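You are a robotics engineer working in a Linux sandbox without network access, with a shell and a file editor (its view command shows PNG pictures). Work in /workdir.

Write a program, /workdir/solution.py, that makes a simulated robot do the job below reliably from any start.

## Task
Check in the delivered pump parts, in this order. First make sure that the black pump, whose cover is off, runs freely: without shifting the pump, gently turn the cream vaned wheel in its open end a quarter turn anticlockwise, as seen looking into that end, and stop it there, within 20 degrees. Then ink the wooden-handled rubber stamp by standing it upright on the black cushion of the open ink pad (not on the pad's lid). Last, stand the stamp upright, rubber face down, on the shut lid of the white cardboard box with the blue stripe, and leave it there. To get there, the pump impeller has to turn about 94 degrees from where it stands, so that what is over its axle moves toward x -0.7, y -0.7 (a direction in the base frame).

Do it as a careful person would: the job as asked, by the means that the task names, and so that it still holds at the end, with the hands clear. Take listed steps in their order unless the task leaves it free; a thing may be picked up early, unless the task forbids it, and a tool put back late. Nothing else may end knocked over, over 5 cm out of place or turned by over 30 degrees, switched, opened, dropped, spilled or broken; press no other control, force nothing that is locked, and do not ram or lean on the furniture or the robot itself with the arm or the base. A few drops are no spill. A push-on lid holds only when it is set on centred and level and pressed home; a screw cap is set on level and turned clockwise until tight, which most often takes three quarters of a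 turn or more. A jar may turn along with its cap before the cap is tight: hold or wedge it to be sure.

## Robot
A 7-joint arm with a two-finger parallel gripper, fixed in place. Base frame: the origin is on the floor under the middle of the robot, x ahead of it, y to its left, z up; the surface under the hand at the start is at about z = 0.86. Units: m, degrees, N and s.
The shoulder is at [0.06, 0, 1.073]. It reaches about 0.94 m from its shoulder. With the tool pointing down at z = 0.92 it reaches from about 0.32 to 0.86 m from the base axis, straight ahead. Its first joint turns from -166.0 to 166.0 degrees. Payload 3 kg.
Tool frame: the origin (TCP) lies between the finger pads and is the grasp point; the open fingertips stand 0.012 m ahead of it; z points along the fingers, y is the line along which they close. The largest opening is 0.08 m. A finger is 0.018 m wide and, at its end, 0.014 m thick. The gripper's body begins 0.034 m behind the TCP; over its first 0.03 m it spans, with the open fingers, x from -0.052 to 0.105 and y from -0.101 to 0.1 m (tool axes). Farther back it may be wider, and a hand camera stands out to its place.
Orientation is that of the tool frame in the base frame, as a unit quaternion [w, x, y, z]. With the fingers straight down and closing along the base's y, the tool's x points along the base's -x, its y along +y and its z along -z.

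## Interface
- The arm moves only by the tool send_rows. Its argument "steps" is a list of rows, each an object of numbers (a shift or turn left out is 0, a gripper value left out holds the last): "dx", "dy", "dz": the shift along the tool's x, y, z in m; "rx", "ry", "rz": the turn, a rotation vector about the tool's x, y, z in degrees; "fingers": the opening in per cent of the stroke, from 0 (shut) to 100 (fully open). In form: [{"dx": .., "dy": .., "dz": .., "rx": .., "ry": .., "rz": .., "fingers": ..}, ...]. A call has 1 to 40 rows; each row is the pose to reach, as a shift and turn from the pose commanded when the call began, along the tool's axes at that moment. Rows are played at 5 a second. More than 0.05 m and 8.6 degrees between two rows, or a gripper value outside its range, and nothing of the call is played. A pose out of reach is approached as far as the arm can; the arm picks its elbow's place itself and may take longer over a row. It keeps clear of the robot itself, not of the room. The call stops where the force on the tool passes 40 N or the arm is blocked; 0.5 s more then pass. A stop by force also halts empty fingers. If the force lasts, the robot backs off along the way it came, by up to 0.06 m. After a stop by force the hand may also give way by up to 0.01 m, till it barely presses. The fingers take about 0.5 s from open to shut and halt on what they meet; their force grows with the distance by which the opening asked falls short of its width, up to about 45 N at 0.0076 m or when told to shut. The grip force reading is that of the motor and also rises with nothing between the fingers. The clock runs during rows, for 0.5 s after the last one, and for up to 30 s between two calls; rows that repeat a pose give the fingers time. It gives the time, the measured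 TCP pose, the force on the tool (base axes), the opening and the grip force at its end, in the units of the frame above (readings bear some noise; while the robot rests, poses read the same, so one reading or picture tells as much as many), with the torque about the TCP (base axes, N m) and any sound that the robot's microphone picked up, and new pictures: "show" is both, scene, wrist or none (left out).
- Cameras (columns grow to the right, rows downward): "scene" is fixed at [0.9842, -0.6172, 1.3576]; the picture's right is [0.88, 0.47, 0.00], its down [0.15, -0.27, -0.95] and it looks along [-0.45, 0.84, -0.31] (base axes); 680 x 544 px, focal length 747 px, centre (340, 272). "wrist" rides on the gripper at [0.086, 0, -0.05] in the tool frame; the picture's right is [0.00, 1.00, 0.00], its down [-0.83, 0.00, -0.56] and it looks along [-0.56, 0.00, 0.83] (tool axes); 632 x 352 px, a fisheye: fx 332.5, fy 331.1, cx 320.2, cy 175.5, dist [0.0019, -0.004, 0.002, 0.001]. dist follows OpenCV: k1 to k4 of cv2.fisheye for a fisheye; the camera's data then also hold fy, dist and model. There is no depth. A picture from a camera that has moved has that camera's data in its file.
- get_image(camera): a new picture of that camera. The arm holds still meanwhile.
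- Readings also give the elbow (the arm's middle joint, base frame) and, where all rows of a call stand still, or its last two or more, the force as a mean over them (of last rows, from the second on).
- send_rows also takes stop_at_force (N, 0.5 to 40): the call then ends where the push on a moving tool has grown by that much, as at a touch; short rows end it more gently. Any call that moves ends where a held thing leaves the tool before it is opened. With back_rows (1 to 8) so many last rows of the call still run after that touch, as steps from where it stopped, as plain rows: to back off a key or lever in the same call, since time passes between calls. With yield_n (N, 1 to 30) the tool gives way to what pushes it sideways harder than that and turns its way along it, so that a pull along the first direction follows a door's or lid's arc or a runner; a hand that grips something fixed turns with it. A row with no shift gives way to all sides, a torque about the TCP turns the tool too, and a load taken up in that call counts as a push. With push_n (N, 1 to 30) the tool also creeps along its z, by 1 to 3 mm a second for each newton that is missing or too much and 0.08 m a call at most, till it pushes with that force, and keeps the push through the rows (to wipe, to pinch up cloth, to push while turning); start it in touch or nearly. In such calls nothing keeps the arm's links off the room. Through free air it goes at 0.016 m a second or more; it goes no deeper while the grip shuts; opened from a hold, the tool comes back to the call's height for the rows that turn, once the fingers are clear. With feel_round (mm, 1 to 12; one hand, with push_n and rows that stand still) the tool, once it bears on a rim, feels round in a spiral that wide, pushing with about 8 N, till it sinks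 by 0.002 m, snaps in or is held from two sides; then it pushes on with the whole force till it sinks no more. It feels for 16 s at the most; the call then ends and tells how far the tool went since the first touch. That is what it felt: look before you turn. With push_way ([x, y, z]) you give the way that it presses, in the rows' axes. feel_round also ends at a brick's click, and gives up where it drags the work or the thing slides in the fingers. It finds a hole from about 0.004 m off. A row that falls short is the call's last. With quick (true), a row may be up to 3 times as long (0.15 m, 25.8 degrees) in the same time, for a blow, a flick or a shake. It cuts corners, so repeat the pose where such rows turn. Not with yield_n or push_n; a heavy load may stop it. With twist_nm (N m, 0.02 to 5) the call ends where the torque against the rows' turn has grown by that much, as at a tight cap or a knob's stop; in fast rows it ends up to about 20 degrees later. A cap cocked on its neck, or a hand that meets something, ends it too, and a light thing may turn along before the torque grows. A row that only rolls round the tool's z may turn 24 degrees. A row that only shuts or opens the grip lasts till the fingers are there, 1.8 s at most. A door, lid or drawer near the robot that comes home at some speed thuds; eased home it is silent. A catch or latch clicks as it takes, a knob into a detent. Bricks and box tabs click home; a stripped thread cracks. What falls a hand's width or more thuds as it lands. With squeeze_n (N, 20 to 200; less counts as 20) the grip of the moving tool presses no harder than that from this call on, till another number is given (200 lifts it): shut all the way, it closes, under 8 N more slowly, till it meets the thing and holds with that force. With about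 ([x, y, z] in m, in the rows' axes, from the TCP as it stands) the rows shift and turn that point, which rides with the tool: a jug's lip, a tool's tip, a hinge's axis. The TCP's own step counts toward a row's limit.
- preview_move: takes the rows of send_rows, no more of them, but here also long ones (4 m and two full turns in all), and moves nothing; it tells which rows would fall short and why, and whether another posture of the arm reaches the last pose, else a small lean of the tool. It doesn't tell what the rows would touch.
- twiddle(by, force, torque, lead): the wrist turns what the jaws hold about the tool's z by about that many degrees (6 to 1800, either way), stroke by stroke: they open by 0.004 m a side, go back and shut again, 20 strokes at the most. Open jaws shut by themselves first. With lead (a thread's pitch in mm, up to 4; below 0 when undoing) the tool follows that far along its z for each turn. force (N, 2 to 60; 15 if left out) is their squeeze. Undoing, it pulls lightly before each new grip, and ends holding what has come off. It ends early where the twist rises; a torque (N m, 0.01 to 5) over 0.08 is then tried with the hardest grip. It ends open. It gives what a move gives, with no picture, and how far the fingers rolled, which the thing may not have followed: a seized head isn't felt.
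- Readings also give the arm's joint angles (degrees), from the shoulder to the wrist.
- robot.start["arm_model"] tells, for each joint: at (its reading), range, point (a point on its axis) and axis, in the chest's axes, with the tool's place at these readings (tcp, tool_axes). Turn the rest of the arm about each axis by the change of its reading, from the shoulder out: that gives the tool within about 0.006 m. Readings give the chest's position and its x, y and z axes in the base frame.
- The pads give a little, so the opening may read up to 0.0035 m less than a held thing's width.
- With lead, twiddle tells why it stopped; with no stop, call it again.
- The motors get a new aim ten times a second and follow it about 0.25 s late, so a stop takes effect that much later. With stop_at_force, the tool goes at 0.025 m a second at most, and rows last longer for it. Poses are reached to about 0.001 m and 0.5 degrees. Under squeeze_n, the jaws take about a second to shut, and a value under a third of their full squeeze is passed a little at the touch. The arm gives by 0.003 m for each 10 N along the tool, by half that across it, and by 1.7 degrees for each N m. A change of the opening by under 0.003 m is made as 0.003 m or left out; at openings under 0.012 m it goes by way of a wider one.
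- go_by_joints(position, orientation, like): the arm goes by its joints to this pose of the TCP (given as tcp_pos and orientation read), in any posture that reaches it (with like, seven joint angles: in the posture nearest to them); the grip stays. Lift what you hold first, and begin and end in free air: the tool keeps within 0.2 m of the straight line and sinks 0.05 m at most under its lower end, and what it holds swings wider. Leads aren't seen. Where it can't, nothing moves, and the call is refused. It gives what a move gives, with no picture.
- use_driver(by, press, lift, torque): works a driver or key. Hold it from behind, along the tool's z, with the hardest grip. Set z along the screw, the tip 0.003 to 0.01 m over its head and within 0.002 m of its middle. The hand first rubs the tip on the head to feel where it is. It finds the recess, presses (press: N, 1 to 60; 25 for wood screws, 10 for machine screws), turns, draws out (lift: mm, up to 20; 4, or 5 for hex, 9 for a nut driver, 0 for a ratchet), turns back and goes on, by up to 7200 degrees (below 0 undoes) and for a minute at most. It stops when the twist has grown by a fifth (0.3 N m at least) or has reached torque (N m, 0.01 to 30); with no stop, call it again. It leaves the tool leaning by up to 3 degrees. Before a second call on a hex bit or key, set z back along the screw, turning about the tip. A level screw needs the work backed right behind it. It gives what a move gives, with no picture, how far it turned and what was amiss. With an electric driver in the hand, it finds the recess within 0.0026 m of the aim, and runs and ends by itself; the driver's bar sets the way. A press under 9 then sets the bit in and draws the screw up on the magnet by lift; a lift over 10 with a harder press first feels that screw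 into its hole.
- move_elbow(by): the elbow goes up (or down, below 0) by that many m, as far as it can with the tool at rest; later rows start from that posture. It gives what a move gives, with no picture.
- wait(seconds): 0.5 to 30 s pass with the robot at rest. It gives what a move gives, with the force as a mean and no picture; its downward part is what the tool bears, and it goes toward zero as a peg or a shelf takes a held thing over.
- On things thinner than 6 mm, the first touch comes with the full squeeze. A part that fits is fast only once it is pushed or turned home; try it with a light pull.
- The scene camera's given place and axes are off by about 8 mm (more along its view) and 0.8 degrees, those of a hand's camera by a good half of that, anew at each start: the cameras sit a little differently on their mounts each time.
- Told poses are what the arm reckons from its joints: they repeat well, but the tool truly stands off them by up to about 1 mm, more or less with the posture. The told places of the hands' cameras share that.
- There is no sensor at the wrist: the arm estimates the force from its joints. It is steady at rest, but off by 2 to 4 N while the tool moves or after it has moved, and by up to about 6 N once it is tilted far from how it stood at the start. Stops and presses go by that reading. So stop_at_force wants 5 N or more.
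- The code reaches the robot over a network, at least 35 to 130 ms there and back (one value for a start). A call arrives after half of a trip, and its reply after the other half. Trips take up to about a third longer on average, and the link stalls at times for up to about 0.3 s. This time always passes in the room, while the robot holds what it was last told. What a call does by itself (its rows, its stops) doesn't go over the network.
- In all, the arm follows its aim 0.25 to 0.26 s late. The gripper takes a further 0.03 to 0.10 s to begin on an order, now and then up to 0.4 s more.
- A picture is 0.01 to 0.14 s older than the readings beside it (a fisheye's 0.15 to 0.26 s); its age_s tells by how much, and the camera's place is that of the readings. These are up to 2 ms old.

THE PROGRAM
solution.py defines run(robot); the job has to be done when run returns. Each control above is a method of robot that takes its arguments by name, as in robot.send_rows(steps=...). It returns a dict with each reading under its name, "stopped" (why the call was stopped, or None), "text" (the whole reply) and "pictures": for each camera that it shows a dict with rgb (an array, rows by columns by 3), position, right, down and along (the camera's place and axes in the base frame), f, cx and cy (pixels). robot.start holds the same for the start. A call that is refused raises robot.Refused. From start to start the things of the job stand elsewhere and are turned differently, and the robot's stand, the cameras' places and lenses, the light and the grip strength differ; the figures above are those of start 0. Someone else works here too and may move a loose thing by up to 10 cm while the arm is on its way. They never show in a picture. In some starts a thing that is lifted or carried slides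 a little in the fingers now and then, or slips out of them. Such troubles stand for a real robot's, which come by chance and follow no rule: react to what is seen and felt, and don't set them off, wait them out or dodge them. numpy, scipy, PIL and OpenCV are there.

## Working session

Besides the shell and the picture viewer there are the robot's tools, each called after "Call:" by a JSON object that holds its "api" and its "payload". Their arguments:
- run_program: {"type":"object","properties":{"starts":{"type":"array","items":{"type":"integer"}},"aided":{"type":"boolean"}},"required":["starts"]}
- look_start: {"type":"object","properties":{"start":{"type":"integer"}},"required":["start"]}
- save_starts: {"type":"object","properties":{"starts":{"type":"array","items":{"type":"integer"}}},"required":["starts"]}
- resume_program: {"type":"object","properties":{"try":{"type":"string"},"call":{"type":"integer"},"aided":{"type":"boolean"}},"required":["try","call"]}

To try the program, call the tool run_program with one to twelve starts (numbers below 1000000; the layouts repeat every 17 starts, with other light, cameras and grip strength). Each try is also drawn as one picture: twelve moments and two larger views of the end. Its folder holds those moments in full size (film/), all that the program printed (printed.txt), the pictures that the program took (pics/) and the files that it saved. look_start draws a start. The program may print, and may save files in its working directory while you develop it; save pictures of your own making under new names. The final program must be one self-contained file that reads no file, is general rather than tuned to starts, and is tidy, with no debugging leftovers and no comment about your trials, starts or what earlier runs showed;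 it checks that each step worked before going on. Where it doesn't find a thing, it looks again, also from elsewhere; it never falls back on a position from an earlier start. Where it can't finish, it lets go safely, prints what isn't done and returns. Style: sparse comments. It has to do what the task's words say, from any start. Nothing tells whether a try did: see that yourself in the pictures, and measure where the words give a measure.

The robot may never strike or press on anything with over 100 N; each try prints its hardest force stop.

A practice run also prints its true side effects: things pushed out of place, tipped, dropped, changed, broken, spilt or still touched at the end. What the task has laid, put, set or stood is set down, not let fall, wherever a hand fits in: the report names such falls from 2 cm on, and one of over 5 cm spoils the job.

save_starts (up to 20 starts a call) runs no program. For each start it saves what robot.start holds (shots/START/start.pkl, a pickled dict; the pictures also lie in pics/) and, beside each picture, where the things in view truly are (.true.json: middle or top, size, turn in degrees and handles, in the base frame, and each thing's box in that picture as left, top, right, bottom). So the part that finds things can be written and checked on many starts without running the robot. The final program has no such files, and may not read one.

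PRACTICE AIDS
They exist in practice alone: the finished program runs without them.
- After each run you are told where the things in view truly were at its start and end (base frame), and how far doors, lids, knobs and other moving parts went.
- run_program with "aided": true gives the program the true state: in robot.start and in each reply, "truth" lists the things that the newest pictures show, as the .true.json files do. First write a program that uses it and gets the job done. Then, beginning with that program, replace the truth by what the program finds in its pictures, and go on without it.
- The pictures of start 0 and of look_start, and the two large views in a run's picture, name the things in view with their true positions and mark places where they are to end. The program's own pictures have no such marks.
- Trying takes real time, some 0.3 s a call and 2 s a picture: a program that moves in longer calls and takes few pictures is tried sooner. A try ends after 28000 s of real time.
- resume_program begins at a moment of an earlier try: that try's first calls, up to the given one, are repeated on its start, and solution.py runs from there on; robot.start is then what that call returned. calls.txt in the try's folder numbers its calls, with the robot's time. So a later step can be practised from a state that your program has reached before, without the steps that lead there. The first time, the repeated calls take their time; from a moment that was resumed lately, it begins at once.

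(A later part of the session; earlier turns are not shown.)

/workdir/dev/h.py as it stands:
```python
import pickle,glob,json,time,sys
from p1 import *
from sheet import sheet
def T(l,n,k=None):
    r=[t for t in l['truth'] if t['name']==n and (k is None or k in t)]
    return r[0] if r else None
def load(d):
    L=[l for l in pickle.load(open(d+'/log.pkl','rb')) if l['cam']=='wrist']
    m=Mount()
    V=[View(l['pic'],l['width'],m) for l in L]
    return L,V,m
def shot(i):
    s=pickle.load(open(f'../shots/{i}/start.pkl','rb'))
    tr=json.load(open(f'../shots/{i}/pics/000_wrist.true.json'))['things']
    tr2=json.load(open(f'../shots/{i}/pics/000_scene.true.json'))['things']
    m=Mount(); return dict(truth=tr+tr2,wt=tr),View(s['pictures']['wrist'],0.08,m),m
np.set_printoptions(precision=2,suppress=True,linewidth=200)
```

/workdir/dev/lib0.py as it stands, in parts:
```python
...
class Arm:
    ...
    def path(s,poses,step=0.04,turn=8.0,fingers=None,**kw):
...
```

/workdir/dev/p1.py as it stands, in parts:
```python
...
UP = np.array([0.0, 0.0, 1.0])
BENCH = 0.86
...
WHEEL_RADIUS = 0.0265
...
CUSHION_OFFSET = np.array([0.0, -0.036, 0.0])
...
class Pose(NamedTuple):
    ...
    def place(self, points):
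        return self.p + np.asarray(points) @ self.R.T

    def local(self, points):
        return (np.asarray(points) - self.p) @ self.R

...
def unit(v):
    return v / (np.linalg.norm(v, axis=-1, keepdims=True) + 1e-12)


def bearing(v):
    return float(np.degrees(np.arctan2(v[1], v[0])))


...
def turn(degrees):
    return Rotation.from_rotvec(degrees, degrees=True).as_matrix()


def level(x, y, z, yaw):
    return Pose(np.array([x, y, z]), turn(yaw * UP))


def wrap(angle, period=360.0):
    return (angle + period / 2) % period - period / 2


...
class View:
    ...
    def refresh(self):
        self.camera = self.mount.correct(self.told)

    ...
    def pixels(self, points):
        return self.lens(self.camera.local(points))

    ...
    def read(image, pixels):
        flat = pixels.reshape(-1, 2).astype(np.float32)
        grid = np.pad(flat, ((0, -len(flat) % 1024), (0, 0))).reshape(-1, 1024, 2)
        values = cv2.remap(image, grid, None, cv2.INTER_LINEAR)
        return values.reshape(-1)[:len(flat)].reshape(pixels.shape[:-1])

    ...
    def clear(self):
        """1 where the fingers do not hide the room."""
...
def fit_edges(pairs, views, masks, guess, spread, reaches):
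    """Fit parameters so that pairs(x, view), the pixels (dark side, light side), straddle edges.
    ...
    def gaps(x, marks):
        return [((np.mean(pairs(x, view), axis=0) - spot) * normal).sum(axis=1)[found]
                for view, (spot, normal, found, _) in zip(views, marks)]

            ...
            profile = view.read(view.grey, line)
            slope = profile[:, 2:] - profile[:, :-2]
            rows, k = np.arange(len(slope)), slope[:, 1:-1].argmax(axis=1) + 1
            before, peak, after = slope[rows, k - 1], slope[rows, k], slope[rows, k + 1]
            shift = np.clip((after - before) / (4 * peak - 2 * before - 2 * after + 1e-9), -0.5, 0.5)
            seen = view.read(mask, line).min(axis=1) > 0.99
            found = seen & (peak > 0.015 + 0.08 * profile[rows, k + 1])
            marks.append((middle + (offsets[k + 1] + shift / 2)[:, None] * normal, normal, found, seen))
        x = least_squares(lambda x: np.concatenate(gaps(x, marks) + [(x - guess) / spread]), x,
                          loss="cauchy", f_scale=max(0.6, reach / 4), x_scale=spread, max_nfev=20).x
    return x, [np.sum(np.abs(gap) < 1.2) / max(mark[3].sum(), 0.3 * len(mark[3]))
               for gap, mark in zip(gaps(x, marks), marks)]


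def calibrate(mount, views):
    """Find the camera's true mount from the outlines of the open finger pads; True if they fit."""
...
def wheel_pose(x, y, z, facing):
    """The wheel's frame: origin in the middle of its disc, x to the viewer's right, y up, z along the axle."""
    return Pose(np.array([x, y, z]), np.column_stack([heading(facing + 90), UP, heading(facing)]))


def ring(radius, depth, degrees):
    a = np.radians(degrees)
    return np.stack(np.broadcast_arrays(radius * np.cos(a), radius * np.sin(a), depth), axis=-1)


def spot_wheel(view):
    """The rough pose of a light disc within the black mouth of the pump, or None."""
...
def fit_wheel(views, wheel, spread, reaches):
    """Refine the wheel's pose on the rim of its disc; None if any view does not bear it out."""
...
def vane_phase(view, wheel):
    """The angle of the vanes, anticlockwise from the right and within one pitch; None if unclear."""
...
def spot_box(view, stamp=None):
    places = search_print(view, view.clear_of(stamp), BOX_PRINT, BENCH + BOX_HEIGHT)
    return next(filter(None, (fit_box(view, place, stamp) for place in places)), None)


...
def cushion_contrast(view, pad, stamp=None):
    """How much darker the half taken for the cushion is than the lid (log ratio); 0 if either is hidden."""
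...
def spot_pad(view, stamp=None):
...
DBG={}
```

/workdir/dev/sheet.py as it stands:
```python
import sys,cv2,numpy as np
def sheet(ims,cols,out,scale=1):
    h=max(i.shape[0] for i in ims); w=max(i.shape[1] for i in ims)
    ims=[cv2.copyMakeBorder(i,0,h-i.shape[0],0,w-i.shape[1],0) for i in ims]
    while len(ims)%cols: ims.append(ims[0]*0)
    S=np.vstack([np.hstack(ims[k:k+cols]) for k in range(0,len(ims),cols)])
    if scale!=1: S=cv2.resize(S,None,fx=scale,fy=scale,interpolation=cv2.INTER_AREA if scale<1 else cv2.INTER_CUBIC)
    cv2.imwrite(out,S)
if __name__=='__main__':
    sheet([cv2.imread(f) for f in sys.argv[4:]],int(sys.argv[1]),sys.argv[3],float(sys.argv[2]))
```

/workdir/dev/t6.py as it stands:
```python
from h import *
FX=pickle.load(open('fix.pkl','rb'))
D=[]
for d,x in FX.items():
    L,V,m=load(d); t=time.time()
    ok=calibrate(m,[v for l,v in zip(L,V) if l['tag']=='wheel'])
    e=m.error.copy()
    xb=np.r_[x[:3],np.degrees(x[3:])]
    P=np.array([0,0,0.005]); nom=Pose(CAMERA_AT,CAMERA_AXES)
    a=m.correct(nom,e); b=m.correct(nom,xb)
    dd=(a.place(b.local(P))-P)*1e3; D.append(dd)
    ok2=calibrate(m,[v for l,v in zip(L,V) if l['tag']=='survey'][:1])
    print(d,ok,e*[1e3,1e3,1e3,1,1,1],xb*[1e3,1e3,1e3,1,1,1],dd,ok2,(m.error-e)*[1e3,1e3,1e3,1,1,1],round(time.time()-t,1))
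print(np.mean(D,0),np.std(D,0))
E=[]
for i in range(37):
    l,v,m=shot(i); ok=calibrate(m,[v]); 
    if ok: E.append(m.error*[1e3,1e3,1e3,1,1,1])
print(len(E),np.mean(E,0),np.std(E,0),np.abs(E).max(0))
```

```bash
cd /workdir/dev; python - <<'E'
s=open('p1.py').read()
old='''        x = least_squares(lambda x: np.concatenate(gaps(x, marks) + [(x - guess) / spread]), x,
                          loss="cauchy", f_scale=max(0.6, reach / 4), x_scale=spread, max_nfev=20).x
'''
new='''        slack = max(0.6, reach / 4)

        def misfit(x):
            gap = np.concatenate(gaps(x, marks))
            return np.r_[np.sign(gap) * slack * np.sqrt(np.log1p((gap / slack) ** 2)), (x - guess) / spread]

        x = least_squares(misfit, x, x_scale=spread, max_nfev=20).x
'''
assert old in s
open('p1.py','w').write(s.replace(old,new))
E
python t6.py
cat > t7.py <<'E'
from h import *
import p1
FX=pickle.load(open('fix.pkl','rb'))
for d in FX:
    L,V,m=load(d); t=time.time()
    calibrate(m,[v for l,v in zip(L,V) if l['tag']=='wheel'])
    w=[T(l,'pump impeller') for l in L if T(l,'pump impeller')][0]
    C=np.array(w['pivot']); N=unit(np.array(w['axis'])); tp=wheel_pose(*C,bearing(N))
    print(d,C,bearing(N))
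    for l,v in zip(L,V):
        if l['tag'] in('survey','wheel'):
            t=time.time(); p=spot_wheel(v)
            if p is None: print(' ',l['tag'],None,DBG.get('spot')); continue
            t1=time.time()-t
            f=fit_wheel([v],p,0.02,(8,4,2))
            print(' ',l['tag'],round(DBG['spot'],2),tp.local(p.p)*1e3,round(bearing(p.R[:,2])), '|',None if f is None else (tp.local(f.p)*1e3,round(bearing(f.R[:,2]),1)),DBG['wheel'],round(t1,1))
E
python t7.py
```

```text
../runs/003_start14 True [-0.42  1.37 -6.29 -0.02  0.    0.39] [ 0.39  1.01 -7.93 -0.08 -0.19  0.49] [-1.15 -0.39  1.26] True [-0.02  0.03 -0.07  0.01 -0.    0.02] 1.3
../runs/004_start0 True [ 1.17  2.34 -6.92 -0.01  0.   -0.01] [ 1.14  1.54 -7.4  -0.32  0.1  -0.15] [-0.59 -0.23  0.44] True [-0.    0.02  0.    0.01 -0.    0.01] 1.3
../runs/004_start2 True [-1.14  0.62  2.53 -0.02  0.    0.07] [-0.93  0.84  1.35 -0.32  0.06  0.09] [-0.21 -0.29  1.55] True [ 0.01  0.03  0.    0.02 -0.    0.05] 1.1
../runs/004_start3 True [-1.49  4.7  -0.15 -0.01  0.   -0.11] [-0.75  3.89 -1.16 -0.17 -0.09 -0.12] [-1.08 -0.6   0.61] True [ 0.02 -0.08 -0.12  0.01 -0.    0.04] 1.2
../runs/004_start4 True [ 5.77  2.1   3.5  -0.01  0.01 -0.02] [ 6.37  1.69  3.55 -0.19  0.19 -0.1 ] [-0.13 -0.95 -0.04] True [ 0.48  0.37 -0.23  0.01  0.    0.44] 1.9
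../runs/004_start5 True [ 1.15 -0.98 -0.85 -0.02  0.   -0.1 ] [ 1.1  -1.6  -1.76 -0.32  0.28 -0.3 ] [-0.72 -0.56  0.88] True [ 0.09  0.06 -0.05  0.01 -0.    0.08] 1.4
../runs/004_start6 True [ 6.4  -1.19  1.26 -0.01 -0.01 -0.29] [ 6.05 -2.12 -0.08 -0.38  0.37 -0.48] [-1.13 -0.43  1.14] True [ 0.02 -0.    0.07  0.01  0.01  0.03] 1.2
[-0.72 -0.49  0.84] [0.4  0.22 0.5 ]
31 [ 0.29  0.93 -0.14 -0.   -0.   -0.03] [2.97 2.2  5.3  0.   0.   0.27] [ 6.47  5.12 12.71  0.01  0.01  0.56]
../runs/003_start14 [0.21 0.58 0.92] -45.0
  survey 0.31 [-8.71  0.    0.04] -60 | (array([-10.62,   5.88,  10.92]), -45.0) (np.float64(0.026535099566924052), array([0.88])) 0.3
  survey 0.22 [15.02  0.    0.71] -75 | (array([10.36,  2.7 ,  3.8 ]), -68.7) (np.float64(0.02651533815248573), array([0.56])) 0.3
  wheel 0.41 [ 1.96  0.   -2.79] -45 | (array([-0.64,  9.87,  7.73]), -44.2) (np.float64(0.02653135293866369), array([0.9])) 0.4
  wheel 0.45 [-0.59  0.   -6.77] -45 | (array([1.88, 5.3 , 3.85]), -45.3) (np.float64(0.02651008354778492), array([0.85])) 0.6
  wheel 0.42 [ 2.88  0.   -4.54] -45 | (array([-2.95,  5.25,  4.21]), -44.1) (np.float64(0.026509846718636494), array([0.89])) 0.4
  wheel 0.43 [ 3.31  0.   -5.49] -45 | (array([-0.51,  4.87,  4.03]), -44.5) (np.float64(0.026508742114793427), array([0.9])) 0.6
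../runs/004_start0 [0.24 0.62 0.92] -45.0
  survey 0.19 [194.3    0.   190.07] -105 | None (np.float64(0.0264828662385635), array([0.44])) 0.7
  survey 0.3 [-4.55  0.    2.49] -45 | (array([-9.64,  4.84,  8.56]), -48.8) (np.float64(0.026526010507913526), array([0.68])) 0.6
  wheel 0.43 [0.21 0.   2.57] -45 | (array([ 0.42,  8.78, 10.53]), -44.8) (np.float64(0.026524529695805082), array([0.89])) 0.3
  wheel 0.45 [2.61 0.   0.72] -45 | (array([2.63, 4.39, 5.08]), -45.7) (np.float64(0.026507794164249313), array([0.86])) 0.7
  wheel 0.42 [ 1.92  0.   -0.54] -45 | (array([-2.74,  4.65,  5.24]), -44.6) (np.float64(0.026508764168655274), array([0.89])) 1.2
  wheel 0.45 [ 3.91  0.   -2.55] -45 | (array([-0.25,  4.36,  5.31]), -45.3) (np.float64(0.026507650787562752), array([0.9])) 0.9
../runs/004_start2 [0.28 0.58 0.92] -45.0
  survey 0.4 [-2.05  0.   -5.44] -45 | (array([-9.48,  8.3 ,  3.55]), -45.4) (np.float64(0.026545126510636112), array([0.85])) 0.3
  survey 0.21 [-101.3     0.    -16.67] -150 | None (np.float64(0.02650243502456002), array([0.17])) 0.4
  wheel 0.41 [-2.67  0.   -1.78] -45 | (array([-0.07,  8.87,  8.94]), -44.8) (np.float64(0.026524944950331135), array([0.92])) 0.4
  wheel 0.48 [-1.03  0.    1.43] -60 | (array([2.55, 5.12, 4.35]), -45.8) (np.float64(0.02650870511762544), array([0.85])) 1.5
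  wheel 0.44 [ 0.95  0.   -2.9 ] -45 | (array([-2.46,  5.22,  4.14]), -44.3) (np.float64(0.026509299007293773), array([0.92])) 0.8
  wheel 0.46 [ 3.08  0.   -4.15] -45 | (array([-0.24,  4.7 ,  4.32]), -44.9) (np.float64(0.026507923422414585), array([0.9])) 0.6
../runs/004_start3 [0.21 0.58 0.92] -45.0
  survey 0.21 [200.56   0.   186.98] -75 | (array([201.34,  -1.  , 181.54]), -81.9) (np.float64(0.026493826534740566), array([0.56])) 0.4
  survey 0.37 [-10.61   0.     0.78] -45 | (array([-10.8 ,   5.07,   3.5 ]), -46.4) (np.float64(0.026525336639637975), array([0.67])) 0.7
  wheel 0.42 [ 3.36  0.   -1.37] -30 | (array([-0.69,  8.34,  8.38]), -45.4) (np.float64(0.026524120503735295), array([0.92])) 0.6
  wheel 0.5 [-0.93  0.   -4.77] -45 | (array([1.52, 4.45, 4.01]), -45.3) (np.float64(0.026508457373835156), array([0.88])) 0.7
  wheel 0.42 [ 2.59  0.   -4.42] -45 | (array([-2.75,  4.59,  4.31]), -44.3) (np.float64(0.02650891883130993), array([0.89])) 0.5
  wheel 0.48 [-0.93  0.   -4.59] -45 | (array([-0.58,  4.25,  4.1 ]), -45.0) (np.float64(0.026508057498106818), array([0.89])) 0.4
../runs/004_start4 [0.21 0.58 0.92] -45.0
  survey 0.23 [114.96   0.   407.46] 165 | None (np.float64(0.02651319826371146), array([0.36])) 0.3
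  survey 0.4 [-2.03  0.    8.31] -45 | (array([-9.28,  9.18, 11.83]), -45.2) (np.float64(0.02654645121555035), array([0.76])) 0.3
  wheel 0.47 [-1.14  0.    1.7 ] -45 | (array([-0.34,  7.55,  8.55]), -45.4) (np.float64(0.026521093126770326), array([0.9])) 0.2
  wheel 0.5 [-1.35  0.    3.62] -60 | (array([1.43, 3.99, 4.05]), -45.6) (np.float64(0.02650688767204696), array([0.86])) 0.9
  wheel 0.48 [ 1.59  0.   -0.09] -45 | (array([-3.41,  4.2 ,  4.48]), -44.7) (np.float64(0.026507808022809123), array([0.88])) 0.3
  wheel 0.48 [ 3.47  0.   -3.01] -45 | (array([-0.96,  3.67,  4.09]), -45.1) (np.float64(0.02650646675668712), array([0.94])) 0.3
../runs/004_start5 [0.28 0.58 0.92] -45.0
  survey 0.44 [ 3.89  0.   -1.26] -45 | (array([-8.38,  9.55, 11.42]), -47.0) (np.float64(0.026553273874433694), array([0.86])) 0.5
  survey 0.23 [5.27 0.   5.14] -75 | None (np.float64(0.02650555504937842), array([0.42])) 0.6
  wheel 0.46 [-0.16  0.    0.6 ] -45 | (array([ 0.05, 10.08, 11.44]), -45.1) (np.float64(0.026527907363210722), array([0.92])) 0.9
  wheel 0.46 [-5.54  0.   -5.97] -45 | (array([2.13, 5.17, 5.06]), -46.0) (np.float64(0.026509584237977047), array([0.88])) 1.1
  wheel 0.44 [ 2.08  0.   -3.55] -45 | (array([-3.41,  5.25,  5.69]), -44.4) (np.float64(0.026509596304013894), array([0.89])) 0.6
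  wheel 0.46 [-4.26  0.   -2.03] -60 | (array([-0.91,  4.81,  5.48]), -45.4) (np.float64(0.02650835230050683), array([0.92])) 0.6
../runs/004_start6 [0.21 0.58 0.92] -45.0
  survey 0.21 [206.64   0.   197.41] -90 | (array([205.39,  -0.53, 193.04]), -87.0) (np.float64(0.026497365052907475), array([0.56])) 0.5
  survey 0.36 [1.12 0.   5.86] -45 | (array([-4.45,  9.08, 12.37]), -47.6) (np.float64(0.026546228424899444), array([0.68])) 0.6
  wheel 0.43 [-2.09  0.    0.29] -45 | (array([ 0.9 ,  9.38, 10.69]), -45.3) (np.float64(0.02652571364580485), array([0.89])) 0.3
  wheel 0.47 [0.56 0.   0.36] -45 | (array([2.94, 4.94, 5.16]), -46.1) (np.float64(0.026508451169356267), array([0.88])) 0.5
  wheel 0.45 [ 3.8  0.  -3.2] -45 | (array([-2.65,  4.94,  5.06]), -44.4) (np.float64(0.026508815127989107), array([0.89])) 1.0
  wheel 0.46 [ 3.31  0.   -4.76] -30 | (array([-0.01,  4.43,  4.92]), -45.1) (np.float64(0.026508356695010532), array([0.93])) 1.0
```

```bash
cd /workdir/dev; cat > t8.py <<'E'
from h import *
import p1
FX=pickle.load(open('fix.pkl','rb'))
def fitw(views, wheel, reaches):
    around = np.arange(0, 360, 5)
    outward = ring(1.0, 0.0, around)
    def pairs(x, view):
        pose = wheel_pose(*x[:4])
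        rear = outward @ wheel.local(view.camera.p) > WHEEL_RADIUS
        rim = x[4] * outward - np.outer(rear, [0, 0, x[5]])
        return view.pixels(pose.place([rim + 0.001 * outward, rim - 0.001 * outward]))
    x, shares = fit_edges(pairs, views, [view.clear for view in views], [*wheel.p, bearing(wheel.R[:, 2]), 0.027,0.002],
                          np.array([0.01,0.01,0.01,5,0.003,0.003]), reaches)
    return x,shares,pairs
ims=[]
for d in FX:
    L,V,m=load(d); t=time.time()
    W=[v for l,v in zip(L,V) if l['tag']=='wheel']
    calibrate(m,W)
    w=[T(l,'pump impeller') for l in L if T(l,'pump impeller')][0]
    C=np.array(w['pivot']); N=unit(np.array(w['axis'])); tp=wheel_pose(*C,bearing(N))
    x,sh,pairs=fitw(W,wheel_pose(*(C-0.003*N),-45),(6,3,2))
    print(d,tp.local(x[:3])*1e3,x[3:]*[1,1e3,1e3],np.round(sh,2))
    xb=FX[d]; m.error=np.r_[xb[:3],np.degrees(xb[3:])]
    for v in V: v.refresh()
    x,sh,pairs=fitw(W,wheel_pose(*(C-0.003*N),-45),(6,3,2))
    print('   BA',tp.local(x[:3])*1e3,x[3:]*[1,1e3,1e3],np.round(sh,2))
    if d.endswith('start3') or d.endswith('start5'):
      for l,v in zip(L,V):
        if l['tag']=='wheel':
            px=np.mean(pairs(x,v),axis=0); c=px.mean(0).astype(int); r=int(np.ptp(px,axis=0).max()*0.7)
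            im=l['pic']['rgb'][:,:,::-1]; M=np.array([[380/(2*r),0,190-c[0]*380/(2*r)],[0,380/(2*r),190-c[1]*380/(2*r)]])
            im=cv2.warpAffine(np.ascontiguousarray(im),M,(380,380),flags=cv2.INTER_CUBIC)
            for p in px: cv2.circle(im,tuple(np.round(M@[*p,1]).astype(int)),1,(0,0,255),-1)
            ims.append(im)
sheet(ims,4,'../v/a.png')
E
python t8.py
```

```text
../runs/003_start14 [-0.55  1.04 -2.25] [-44.76  27.8    1.28] [0.89 0.88 0.88 0.92]
   BA [-0.7   0.87 -2.28] [-44.92  28.05   1.25] [0.89 0.86 0.89 0.92]
../runs/004_start0 [-0.01 -0.2  -1.58] [-45.05  27.92   1.24] [0.75 0.88 0.89 0.92]
   BA [-0.28  0.06 -1.68] [-44.95  27.95   1.27] [0.85 0.85 0.86 0.9 ]
../runs/004_start2 [-0.16  0.88 -2.14] [-45.03  27.93   0.9 ] [0.89 0.86 0.89 0.92]
   BA [-0.55  2.21 -2.28] [-44.81  27.99   0.96] [0.92 0.85 0.89 0.89]
../runs/004_start3 [-0.66  0.68 -1.4 ] [-44.94  27.73   1.17] [0.92 0.86 0.89 0.89]
   BA [-1.11  0.28 -1.46] [-44.9   27.91   1.1 ] [0.92 0.86 0.89 0.88]
../runs/004_start4 [-0.67 -0.12 -1.81] [-45.4   27.83   1.16] [0.79 0.86 0.88 0.94]
   BA [-1.84  0.01 -1.86] [-44.96  27.78   1.27] [0.88 0.85 0.88 0.94]
../runs/004_start5 [-0.59  0.6  -1.48] [-45.18  27.96   1.27] [0.75 0.88 0.89 0.9 ]
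   BA [-1.44  0.97 -1.68] [-44.8   28.09   1.18] [0.92 0.89 0.89 0.9 ]
../runs/004_start6 [ 0.37  0.22 -1.95] [-45.32  27.98   1.15] [0.62 0.86 0.86 0.93]
   BA [-0.42  0.49 -2.17] [-44.76  28.17   1.1 ] [0.86 0.85 0.88 0.93]
```

View /workdir/v/a.png

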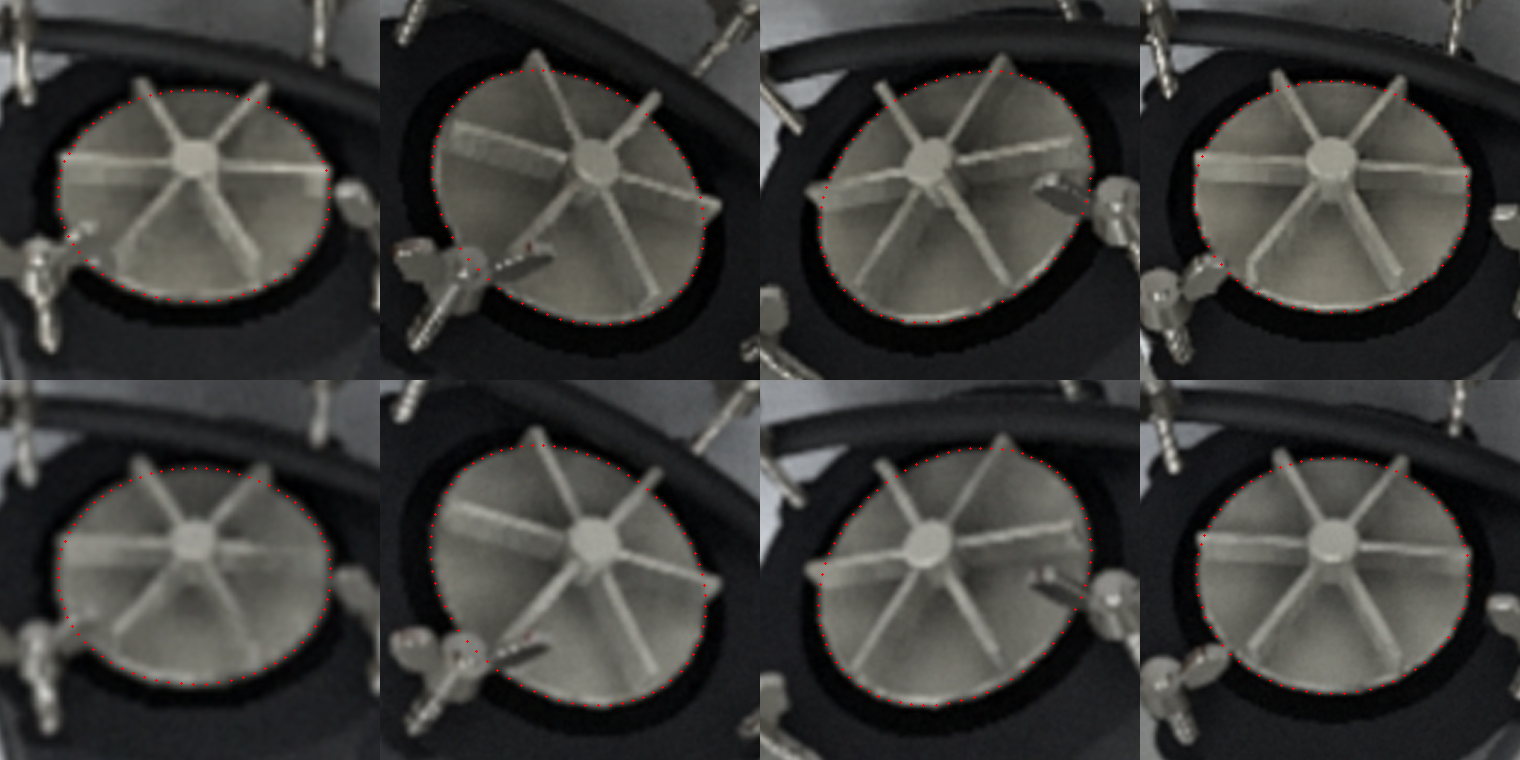

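```bash
cd /workdir/dev; sed -i 's/^WHEEL_RADIUS = .*/WHEEL_RADIUS = 0.028/; s/DBG.get(.th.,0.002)/0.0012/' p1.py
cat > t9.py <<'E'
from h import *
import p1
FX=pickle.load(open('fix.pkl','rb'))
for d in FX:
    L,V,m=load(d); t=time.time()
    W=[v for l,v in zip(L,V) if l['tag']=='wheel']
    calibrate(m,W)
    w=[T(l,'pump impeller') for l in L if T(l,'pump impeller')][0]
    C=np.array(w['pivot']); N=unit(np.array(w['axis'])); tp=wheel_pose(*C,bearing(N))
    p=spot_wheel(W[0]); p=fit_wheel(W[:1],p,0.02,(8,4,2)); a=tp.local(p.p)*1e3
    p=fit_wheel(W[1:],p,0.01,(8,4,2))
    print(d,a,tp.local(p.p)*1e3,round(bearing(p.R[:,2]),1))
    for l,v in zip(L,V):
        if l['tag'] in('wheel','stroke'):
            w=T(l,'pump impeller'); out=[]
            for vh in (0.005,0.006,0.007,0.008,0.009):
                DBG['vh']=vh; ph=vane_phase(v,p)
                out.append(f"{'  None' if ph is None or w is None else '%6.1f'%wrap(ph-w['now'],60)} {DBG['ridge'][0]:.2f}/{DBG['ridge'][1]:.2f}")
            if d[-1] in '45': print('  ',l['tag'],w and w['now'],' '.join(out))
E
python t9.py
```

```text
../runs/003_start14 [-0.66  1.47 -1.95] [-0.54  0.97 -2.36] -44.7
   wheel -3.9   None 0.03/-0.03    0.9 0.10/-0.04    0.4 0.15/-0.03   -0.1 0.13/-0.03   None 0.04/-0.03
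   wheel -3.9   None 0.04/0.01    2.4 0.09/-0.02    0.4 0.19/-0.02    0.4 0.19/-0.03    2.4 0.08/-0.03
   wheel -3.9   None 0.02/0.02   -2.1 0.09/-0.03   -0.1 0.19/-0.02    0.4 0.20/-0.02   -0.1 0.11/-0.02
   wheel -3.9    0.4 0.08/-0.01    0.9 0.16/-0.01   -0.1 0.19/-0.01    0.9 0.18/-0.01   -0.1 0.12/-0.02
../runs/004_start0 [0.51 0.91 0.69] [-0.04 -0.21 -1.69] -45.2
../runs/004_start2 [-0.17  1.21 -0.82] [-0.16  0.81 -2.23] -44.9
../runs/004_start3 [-0.73  0.22 -1.63] [-0.65  0.57 -1.55] -44.9
../runs/004_start4 [-0.12 -0.23 -1.18] [-0.7  -0.18 -1.94] -45.4
   wheel -3.9   None -0.00/-0.00   None 0.02/-0.02    0.4 0.07/-0.03   -0.1 0.16/-0.02    0.4 0.14/-0.03
   wheel -3.9    3.4 0.05/-0.02    0.4 0.11/-0.02    0.4 0.20/-0.02    0.4 0.19/-0.02   -1.6 0.08/-0.02
   wheel -3.9   None 0.02/0.01    2.9 0.07/-0.02   -0.1 0.18/-0.02    0.4 0.19/-0.03   -0.6 0.12/-0.03
   wheel -3.9    0.4 0.08/-0.01    0.9 0.18/-0.00    0.9 0.19/-0.00    0.9 0.19/-0.00   -0.1 0.12/-0.01
   stroke -3.9   None 0.03/-0.01   None 0.02/0.01   None 0.03/0.03   None 0.02/0.00    0.4 0.04/0.00
   stroke 31.8   None 0.01/0.01   None 0.03/0.00   None 0.03/0.00   None 0.02/0.00   None 0.03/0.02
   stroke 61.9   None 0.03/0.03   None 0.03/0.01    7.6 0.05/0.01   None 0.03/0.01    0.1 0.06/0.02
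   stroke 79.6   None -0.01/-0.01    0.4 0.05/-0.01   None 0.03/-0.01   None 0.01/-0.00   None 0.03/0.02
../runs/004_start5 [0.16 2.19 1.29] [-0.65  0.6  -1.6 ] -45.4
   wheel -3.9   None 0.01/-0.02   None 0.04/-0.03   -0.1 0.08/-0.03    0.4 0.11/-0.03    0.9 0.08/-0.04
   wheel -3.9   -2.1 0.05/-0.03    0.4 0.14/-0.03    0.4 0.20/-0.03    0.4 0.17/-0.03    2.9 0.08/-0.02
   wheel -3.9   None 0.02/0.01   -2.1 0.08/-0.03    0.4 0.18/-0.02    0.4 0.19/-0.02   -0.1 0.11/-0.03
   wheel -3.9   -0.1 0.09/-0.01    0.4 0.16/-0.01   -0.1 0.20/-0.01    0.4 0.19/-0.01    0.4 0.14/-0.02
   stroke -3.9   -0.1 0.19/-0.03    0.9 0.12/-0.03    4.4 0.04/-0.01   None 0.01/0.01   None 0.02/0.01
   stroke 34.9    0.1 0.20/-0.01    0.6 0.20/-0.02    2.1 0.19/-0.01    3.1 0.07/-0.03   -0.4 0.05/-0.01
   stroke 61.6   -0.1 0.19/-0.02    0.4 0.14/-0.01    4.4 0.09/-0.03    5.9 0.07/0.02    7.9 0.05/0.01
   stroke 83.8    0.2 0.16/-0.03   -1.8 0.10/-0.04   None 0.03/0.01   None 0.03/0.03   None 0.03/0.03
../runs/004_start6 [1.19 1.73 0.85] [ 0.33  0.22 -2.02] -45.4
```

```bash
cd /workdir/dev; sed -i 's/^VANE_HEIGHT = .*/VANE_HEIGHT = 0.0075/' p1.py
cat >> h.py <<'E'
def crop(l,px,size=380,k=0.7,col=(0,0,255),c=None,r=None):
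    px=np.asarray(px).reshape(-1,2)
    if c is None: c=(px.min(0)+px.max(0))/2
    if r is None: r=max(np.ptp(px,axis=0).max()*k,20)
    s=size/(2*r); M=np.array([[s,0,size/2-c[0]*s],[0,s,size/2-c[1]*s]])
    im=cv2.warpAffine(np.ascontiguousarray(l['pic']['rgb'][:,:,::-1]),M,(size,size),flags=cv2.INTER_CUBIC)
    for p in px: cv2.circle(im,tuple(np.round(M@[*p,1]).astype(int).tolist()),1,col,-1)
    return im
FX=pickle.load(open('fix.pkl','rb'))
E
cat > t10.py <<'E'
from h import *
ims=[]
for d in ['../runs/004_start4','../runs/004_start5','../runs/004_start6']:
    L,V,m=load(d); t=time.time()
    W=[v for l,v in zip(L,V) if l['tag']=='wheel']
    calibrate(m,W)
    p=spot_wheel(W[0]); p=fit_wheel(W[:1],p,0.02,(8,4,2))
    p=fit_wheel(W[1:],p,0.01,(8,4,2))
    for l,v in zip(L,V):
        if l['tag'] in('stroke',):
            w=T(l,'pump impeller')
            pts=np.vstack([ring(0.028,0,np.arange(0,360,5))]+[ring(np.linspace(0.009,0.027,8),0.0075,w['now']+a) for a in range(0,360,60)])
            ims.append(crop(l,v.pixels(p.place(pts))))
sheet(ims,4,'../v/a.png')
E
python t10.py
```

```text
(no output)
```

View /workdir/v/a.png

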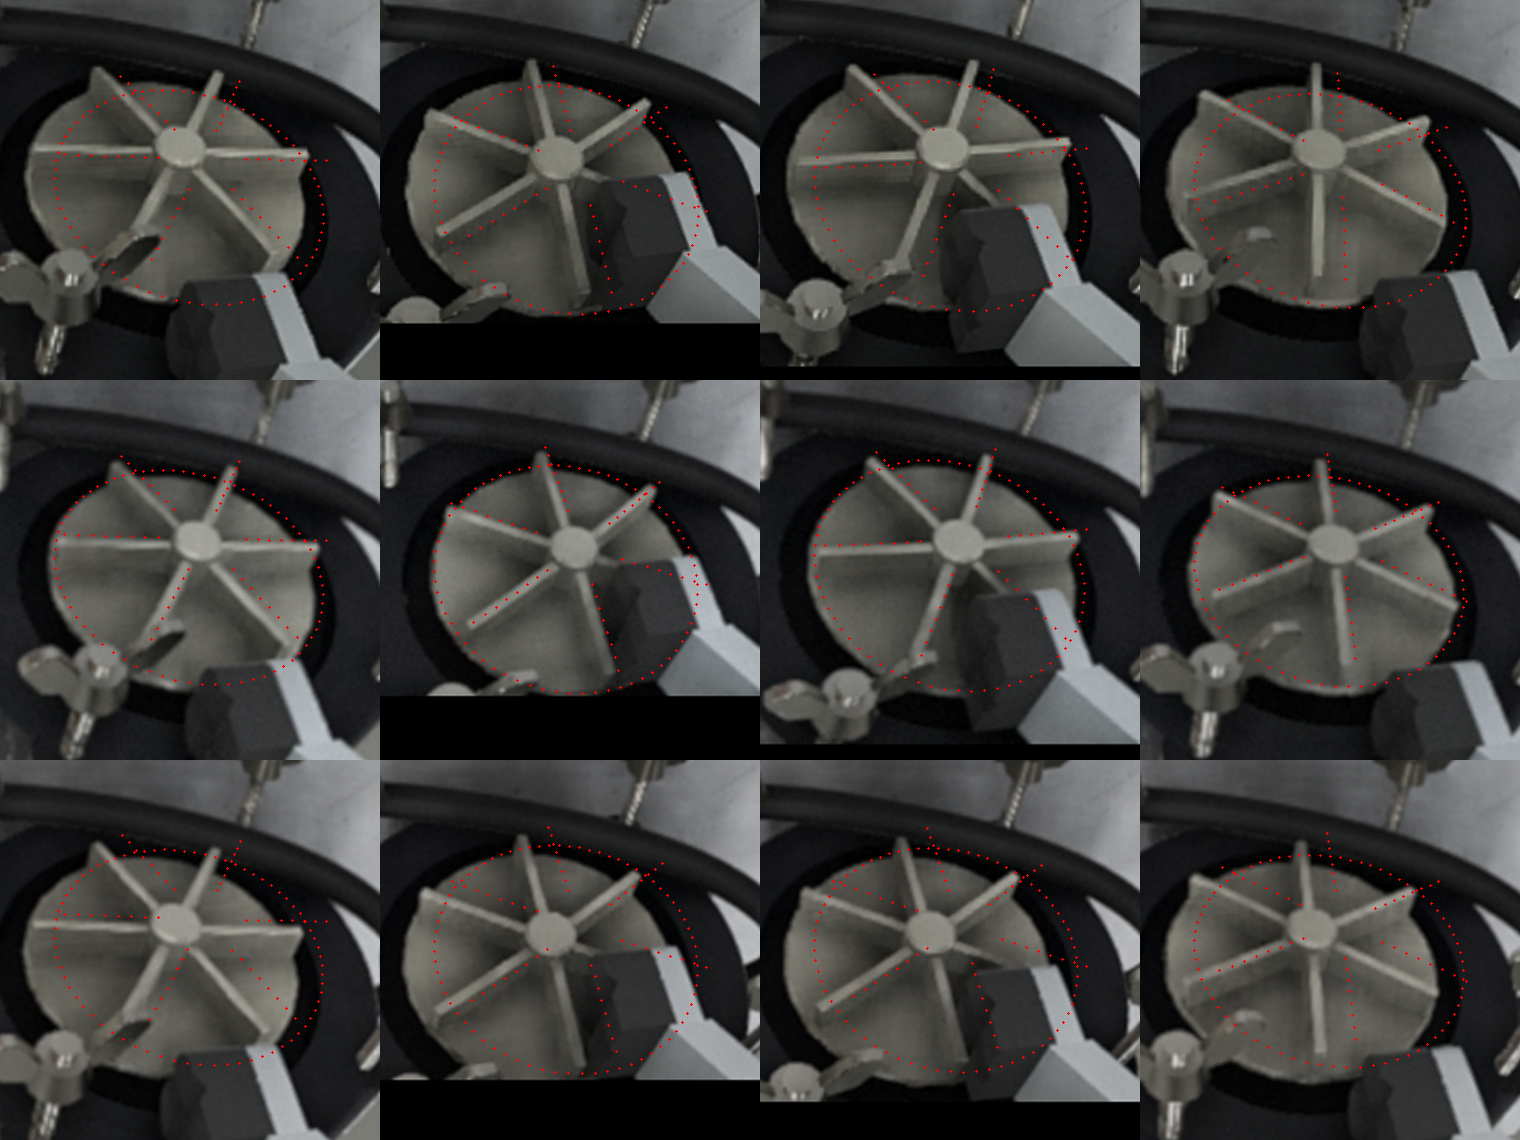

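```bash
cd /workdir/dev; cat >> h.py <<'E'
_load=load
def load(d,cal=True):
    L,V,m=_load(d)
    if cal:
        ok=calibrate(m,[v for l,v in zip(L,V) if l['tag']=='wheel'])
        for v in V: v.refresh()
    return L,V,m
E
cat > t9.py <<'E'
from h import *
for d in FX:
    L,V,m=load(d); t=time.time()
    W=[v for l,v in zip(L,V) if l['tag']=='wheel']
    w=[T(l,'pump impeller') for l in L if T(l,'pump impeller')][0]
    C=np.array(w['pivot']); N=unit(np.array(w['axis'])); tp=wheel_pose(*C,bearing(N))
    p=spot_wheel(W[0]); p=fit_wheel(W[:1],p,0.02,(8,4,2)); a=tp.local(p.p)*1e3
    p=fit_wheel(W[1:],p,0.01,(8,4,2))
    S=[v for l,v in zip(L,V) if l['tag']=='stroke']
    p2=fit_wheel(W[1:]+S[:1],p,0.01,(4,2))
    p3=fit_wheel(S[:1],p,0.003,(4,2))
    print(d,a,tp.local(p.p)*1e3,tp.local(p2.p)*1e3,tp.local(p3.p)*1e3,round(bearing(p.R[:,2]),1),DBG['wheel'][1])
    for l,v in zip(L,V):
        if l['tag'] in('stroke',):
            w=T(l,'pump impeller'); out=[]
            for vh in (0.006,0.007,0.0075,0.008,0.009):
                DBG['vh']=vh; ph=vane_phase(v,p)
                out.append(f"{'  None' if ph is None or w is None else '%6.1f'%wrap(ph-w['now'],60)} {DBG['ridge'][0]:.2f}/{DBG['ridge'][1]:.2f}")
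            print('  ',l['tag'],w and w['now'],' '.join(out))
E
python t9.py
```

```text
Traceback (most recent call last):
  File "/workdir/dev/t9.py", line 11, in <module>
    p3=fit_wheel(S[:1],p,0.003,(4,2))
  File "/workdir/dev/p1.py", line 294, in fit_wheel
    x, shares = fit_edges(pairs, views, [view.clear for view in views], [*wheel.p, bearing(wheel.R[:, 2]), WHEEL_RADIUS],
                ~~~~~~~~~^^^^^^^^^^^^^^^^^^^^^^^^^^^^^^^^^^^^^^^^^^^^^^^^^^^^^^^^^^^^^^^^^^^^^^^^^^^^^^^^^^^^^^^^^^^^^^^^
  File "/workdir/dev/p1.py", line 207, in fit_edges
    x = least_squares(misfit, x, x_scale=spread, max_nfev=20).x
        ~~~~~~~~~~~~~^^^^^^^^^^^^^^^^^^^^^^^^^^^^^^^^^^^^^^^^
  File "/workdir/dev/p1.py", line 204, in misfit
    gap = np.concatenate(gaps(x, marks))
ValueError: need at least one array to concatenate
```

```bash
cd /workdir/dev; sed -i 's/^    p2=fit_wheel/    if not S: continue\n    p2=fit_wheel/' t9.py; python t9.py
```

```text
../runs/004_start0 [0.51 0.91 0.69] [-0.04 -0.21 -1.69] [-0.08 -0.24 -1.84] [-0.38 -0.6  -2.48] -45.2 [0.8]
   stroke -3.9   -2.1 0.10/-0.03   -0.6 0.20/-0.03   -0.1 0.20/-0.03   -0.1 0.16/-0.03   None 0.03/0.01
   stroke 34.5   -1.0 0.20/0.00   -1.0 0.20/-0.01    0.0 0.20/-0.01    1.0 0.20/-0.02    0.0 0.13/-0.02
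   stroke 61.4   -0.4 0.20/-0.02    1.1 0.20/-0.02    0.1 0.20/-0.02    0.1 0.18/-0.02    2.6 0.10/-0.03
   stroke 83.8   -0.3 0.15/-0.03   -0.3 0.20/-0.03   -0.3 0.20/-0.03    0.2 0.14/-0.03    5.2 0.04/0.01
../runs/004_start2 [-0.17  1.21 -0.82] [-0.16  0.81 -2.23] [-0.19  0.85 -2.09] [-0.52  0.11 -2.63] -44.9 [0.8]
   stroke -3.9    3.4 0.06/-0.03   -0.1 0.17/-0.03   -0.1 0.20/-0.03   -0.6 0.20/-0.04    1.4 0.10/-0.04
   stroke 35.2   -1.2 0.20/-0.00   -0.7 0.20/-0.01   -0.2 0.20/-0.01    0.8 0.20/-0.01    1.8 0.18/-0.01
   stroke 61.9   -1.9 0.13/-0.01    0.1 0.20/-0.01   -0.9 0.20/-0.01   -0.9 0.20/-0.02    1.6 0.14/-0.02
   stroke 84.5    2.0 0.06/-0.01    0.5 0.20/-0.02   -0.5 0.20/-0.03    0.5 0.20/-0.03    0.0 0.09/-0.04
../runs/004_start3 [-0.73  0.22 -1.63] [-0.65  0.57 -1.55] [-0.64  0.47 -1.68] [-0.87 -0.17 -2.32] -44.9 [0.81]
   stroke -3.9   -2.1 0.07/-0.03    0.4 0.20/-0.03    0.4 0.20/-0.02   -0.1 0.20/-0.02    2.9 0.08/-0.02
   stroke 32.3   -0.3 0.14/-0.00   -1.3 0.20/-0.00   -1.3 0.20/-0.01   -0.3 0.20/-0.01    1.2 0.18/-0.02
   stroke 60.6   -3.1 0.09/-0.01   -0.6 0.20/0.00    0.4 0.20/-0.01    0.9 0.20/-0.01   -0.1 0.12/-0.01
   stroke 86.7   -1.7 0.08/-0.02   -0.2 0.20/-0.02   -0.2 0.20/-0.02    0.3 0.19/-0.03   -0.2 0.06/-0.03
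../runs/004_start4 [-0.12 -0.23 -1.18] [-0.7  -0.18 -1.94] [-0.65 -0.36 -2.24] [-0.65 -0.9  -2.89] -45.4 [0.8]
   stroke -3.9    0.4 0.12/-0.03   -0.1 0.20/-0.03   -0.1 0.20/-0.03    0.4 0.16/-0.03    2.9 0.05/-0.03
   stroke 31.8   -0.8 0.20/0.01   -0.8 0.20/0.00   -0.8 0.20/-0.00    0.2 0.20/-0.01    1.2 0.14/-0.01
   stroke 61.9   -1.9 0.13/-0.01    0.6 0.20/-0.01   -0.4 0.20/-0.01   -0.4 0.20/-0.01    1.6 0.14/-0.02
   stroke 79.6    1.9 0.10/-0.02    0.4 0.20/-0.02    0.9 0.20/-0.03    0.4 0.20/-0.03   -1.6 0.06/-0.03
../runs/004_start5 [0.16 2.19 1.29] [-0.65  0.6  -1.6 ] [-0.67  0.54 -1.78] [-0.88  0.26 -2.32] -45.4 [0.81]
   stroke -3.9    0.4 0.14/-0.03   -0.1 0.20/-0.03    0.4 0.19/-0.03    0.4 0.14/-0.03   None 0.03/0.01
   stroke 34.9   -0.9 0.20/-0.01    0.1 0.20/-0.01    1.1 0.20/-0.01    1.1 0.20/-0.01    0.1 0.13/-0.02
   stroke 61.6   -0.1 0.18/-0.01   -0.6 0.20/-0.01   -0.6 0.20/-0.00   -0.1 0.20/-0.01    2.4 0.12/-0.02
   stroke 83.8    0.2 0.16/-0.02    0.2 0.20/-0.03    0.2 0.20/-0.04    0.2 0.16/-0.04    5.2 0.04/0.00
../runs/004_start6 [1.19 1.73 0.85] [ 0.33  0.22 -2.02] [ 0.25  0.32 -1.91] [-0.18 -0.2  -2.68] -45.4 [0.78]
   stroke -3.9    2.4 0.09/-0.03    0.4 0.20/-0.02    0.9 0.20/-0.02    0.4 0.20/-0.03    1.4 0.06/-0.03
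   stroke 34.0   -1.5 0.20/-0.00    0.0 0.20/-0.00    1.0 0.20/-0.01    1.0 0.20/-0.01    3.0 0.12/-0.02
   stroke 33.9   -0.9 0.20/-0.00   -0.4 0.20/-0.01    0.1 0.20/-0.01    0.6 0.20/-0.02    4.1 0.12/-0.01
   stroke 24.5    0.5 0.15/-0.02    0.0 0.20/-0.03    0.5 0.20/-0.03    0.0 0.17/-0.04    3.5 0.06/-0.03
```

```bash
cd /workdir/dev; cat >> h.py <<'E'
def tpad(l):
    t=T(l,'ink pad','top')
    if t is None: return None
    R=turn(t['yaw']*UP); c=np.array(t['top'])
    return Pose(np.r_[(c-R@CUSHION_OFFSET)[:2],BENCH],R)
def tbox(l):
    t=T(l,'taper plug box lid')
    return t and level(*t['centre'][:2],0.915,t['yaw'])
def err(a,b):
    if a is None: return 'None'
    if b is None: return 'found(no truth)'
    return '%s %.1f'%(np.round(b.local(a.p)*1e3,1),wrap(a.yaw-b.yaw))
E
python - <<'E'
import sys; sys.path.insert(0,'.')
from h import *
L,V,m=load('../runs/004_start0')
for t in L[0]['truth']:
    if t['name'] in('ink pad','taper plug box lid','rubber stamp','taper plug box'): print(t)
E
cat > t11.py <<'E'
from h import *
for d in FX:
    L,V,m=load(d); print(d)
    for l,v in zip(L,V):
        if l['tag'] in('survey','box','pad','stamp'):
            DBG.clear(); t=time.time(); b=spot_box(v); t1=time.time(); p=spot_pad(v)
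            print('  ',l['tag'],'box',err(b,tbox(l)) if b or tbox(l) else '-',DBG.get('box'),'| pad',err(p,tpad(l)) if p or tpad(l) else '-',np.array(DBG.get('pad',[])),p and round(cushion_contrast(v,p),2),round(t1-t,1),round(time.time()-t1,1))
E
python t11.py
```

```text
{'name': 'rubber stamp', 'centre': [0.686, 0.357, 0.899], 'size': [0.062, 0.032, 0.078], 'yaw': -144.0, 'tilt': 0, 'foot_top_z': [0.86, 0.938], 'handles': [[0.686, 0.357, 0.921]]}
{'name': 'ink pad', 'top': [0.623, 0.186, 0.874], 'size': [0.096, 0.058], 'yaw': -176.0}
{'name': 'taper plug box lid', 'centre': [0.566, 0.558, 0.914], 'handles': [[0.598, 0.589, 0.914]], 'moves': 'turns', 'axis': [0.7, -0.72, 0.0], 'pivot': [0.531, 0.524, 0.914], 'now': -0.0, 'shut_open': [0.0, 150.0]}
{'name': 'ink pad', 'centre': [0.626, 0.15, 0.868], 'size': [0.11, 0.144, 0.016], 'yaw': -176.0, 'tilt': 0, 'foot_top_z': [0.86, 0.876]}
../runs/003_start14Traceback (most recent call last):
  File "/workdir/dev/t11.py", line 7, in <module>
    print('  ',l['tag'],'box',err(b,tbox(l)) if b or tbox(l) else '-',DBG.get('box'),'| pad',err(p,tpad(l)) if p or tpad(l) else '-',np.array(DBG.get('pad',[])),p and round(cushion_contrast(v,p),2),round(t1-t,1),round(time.time()-t1,1))
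                                                     ~~~~^^^
  File "/workdir/dev/h.py", line 41, in tbox
    return t and level(*t['centre'][:2],0.915,t['yaw'])
                                              ~^^^^^^^
KeyError: 'yaw'
```

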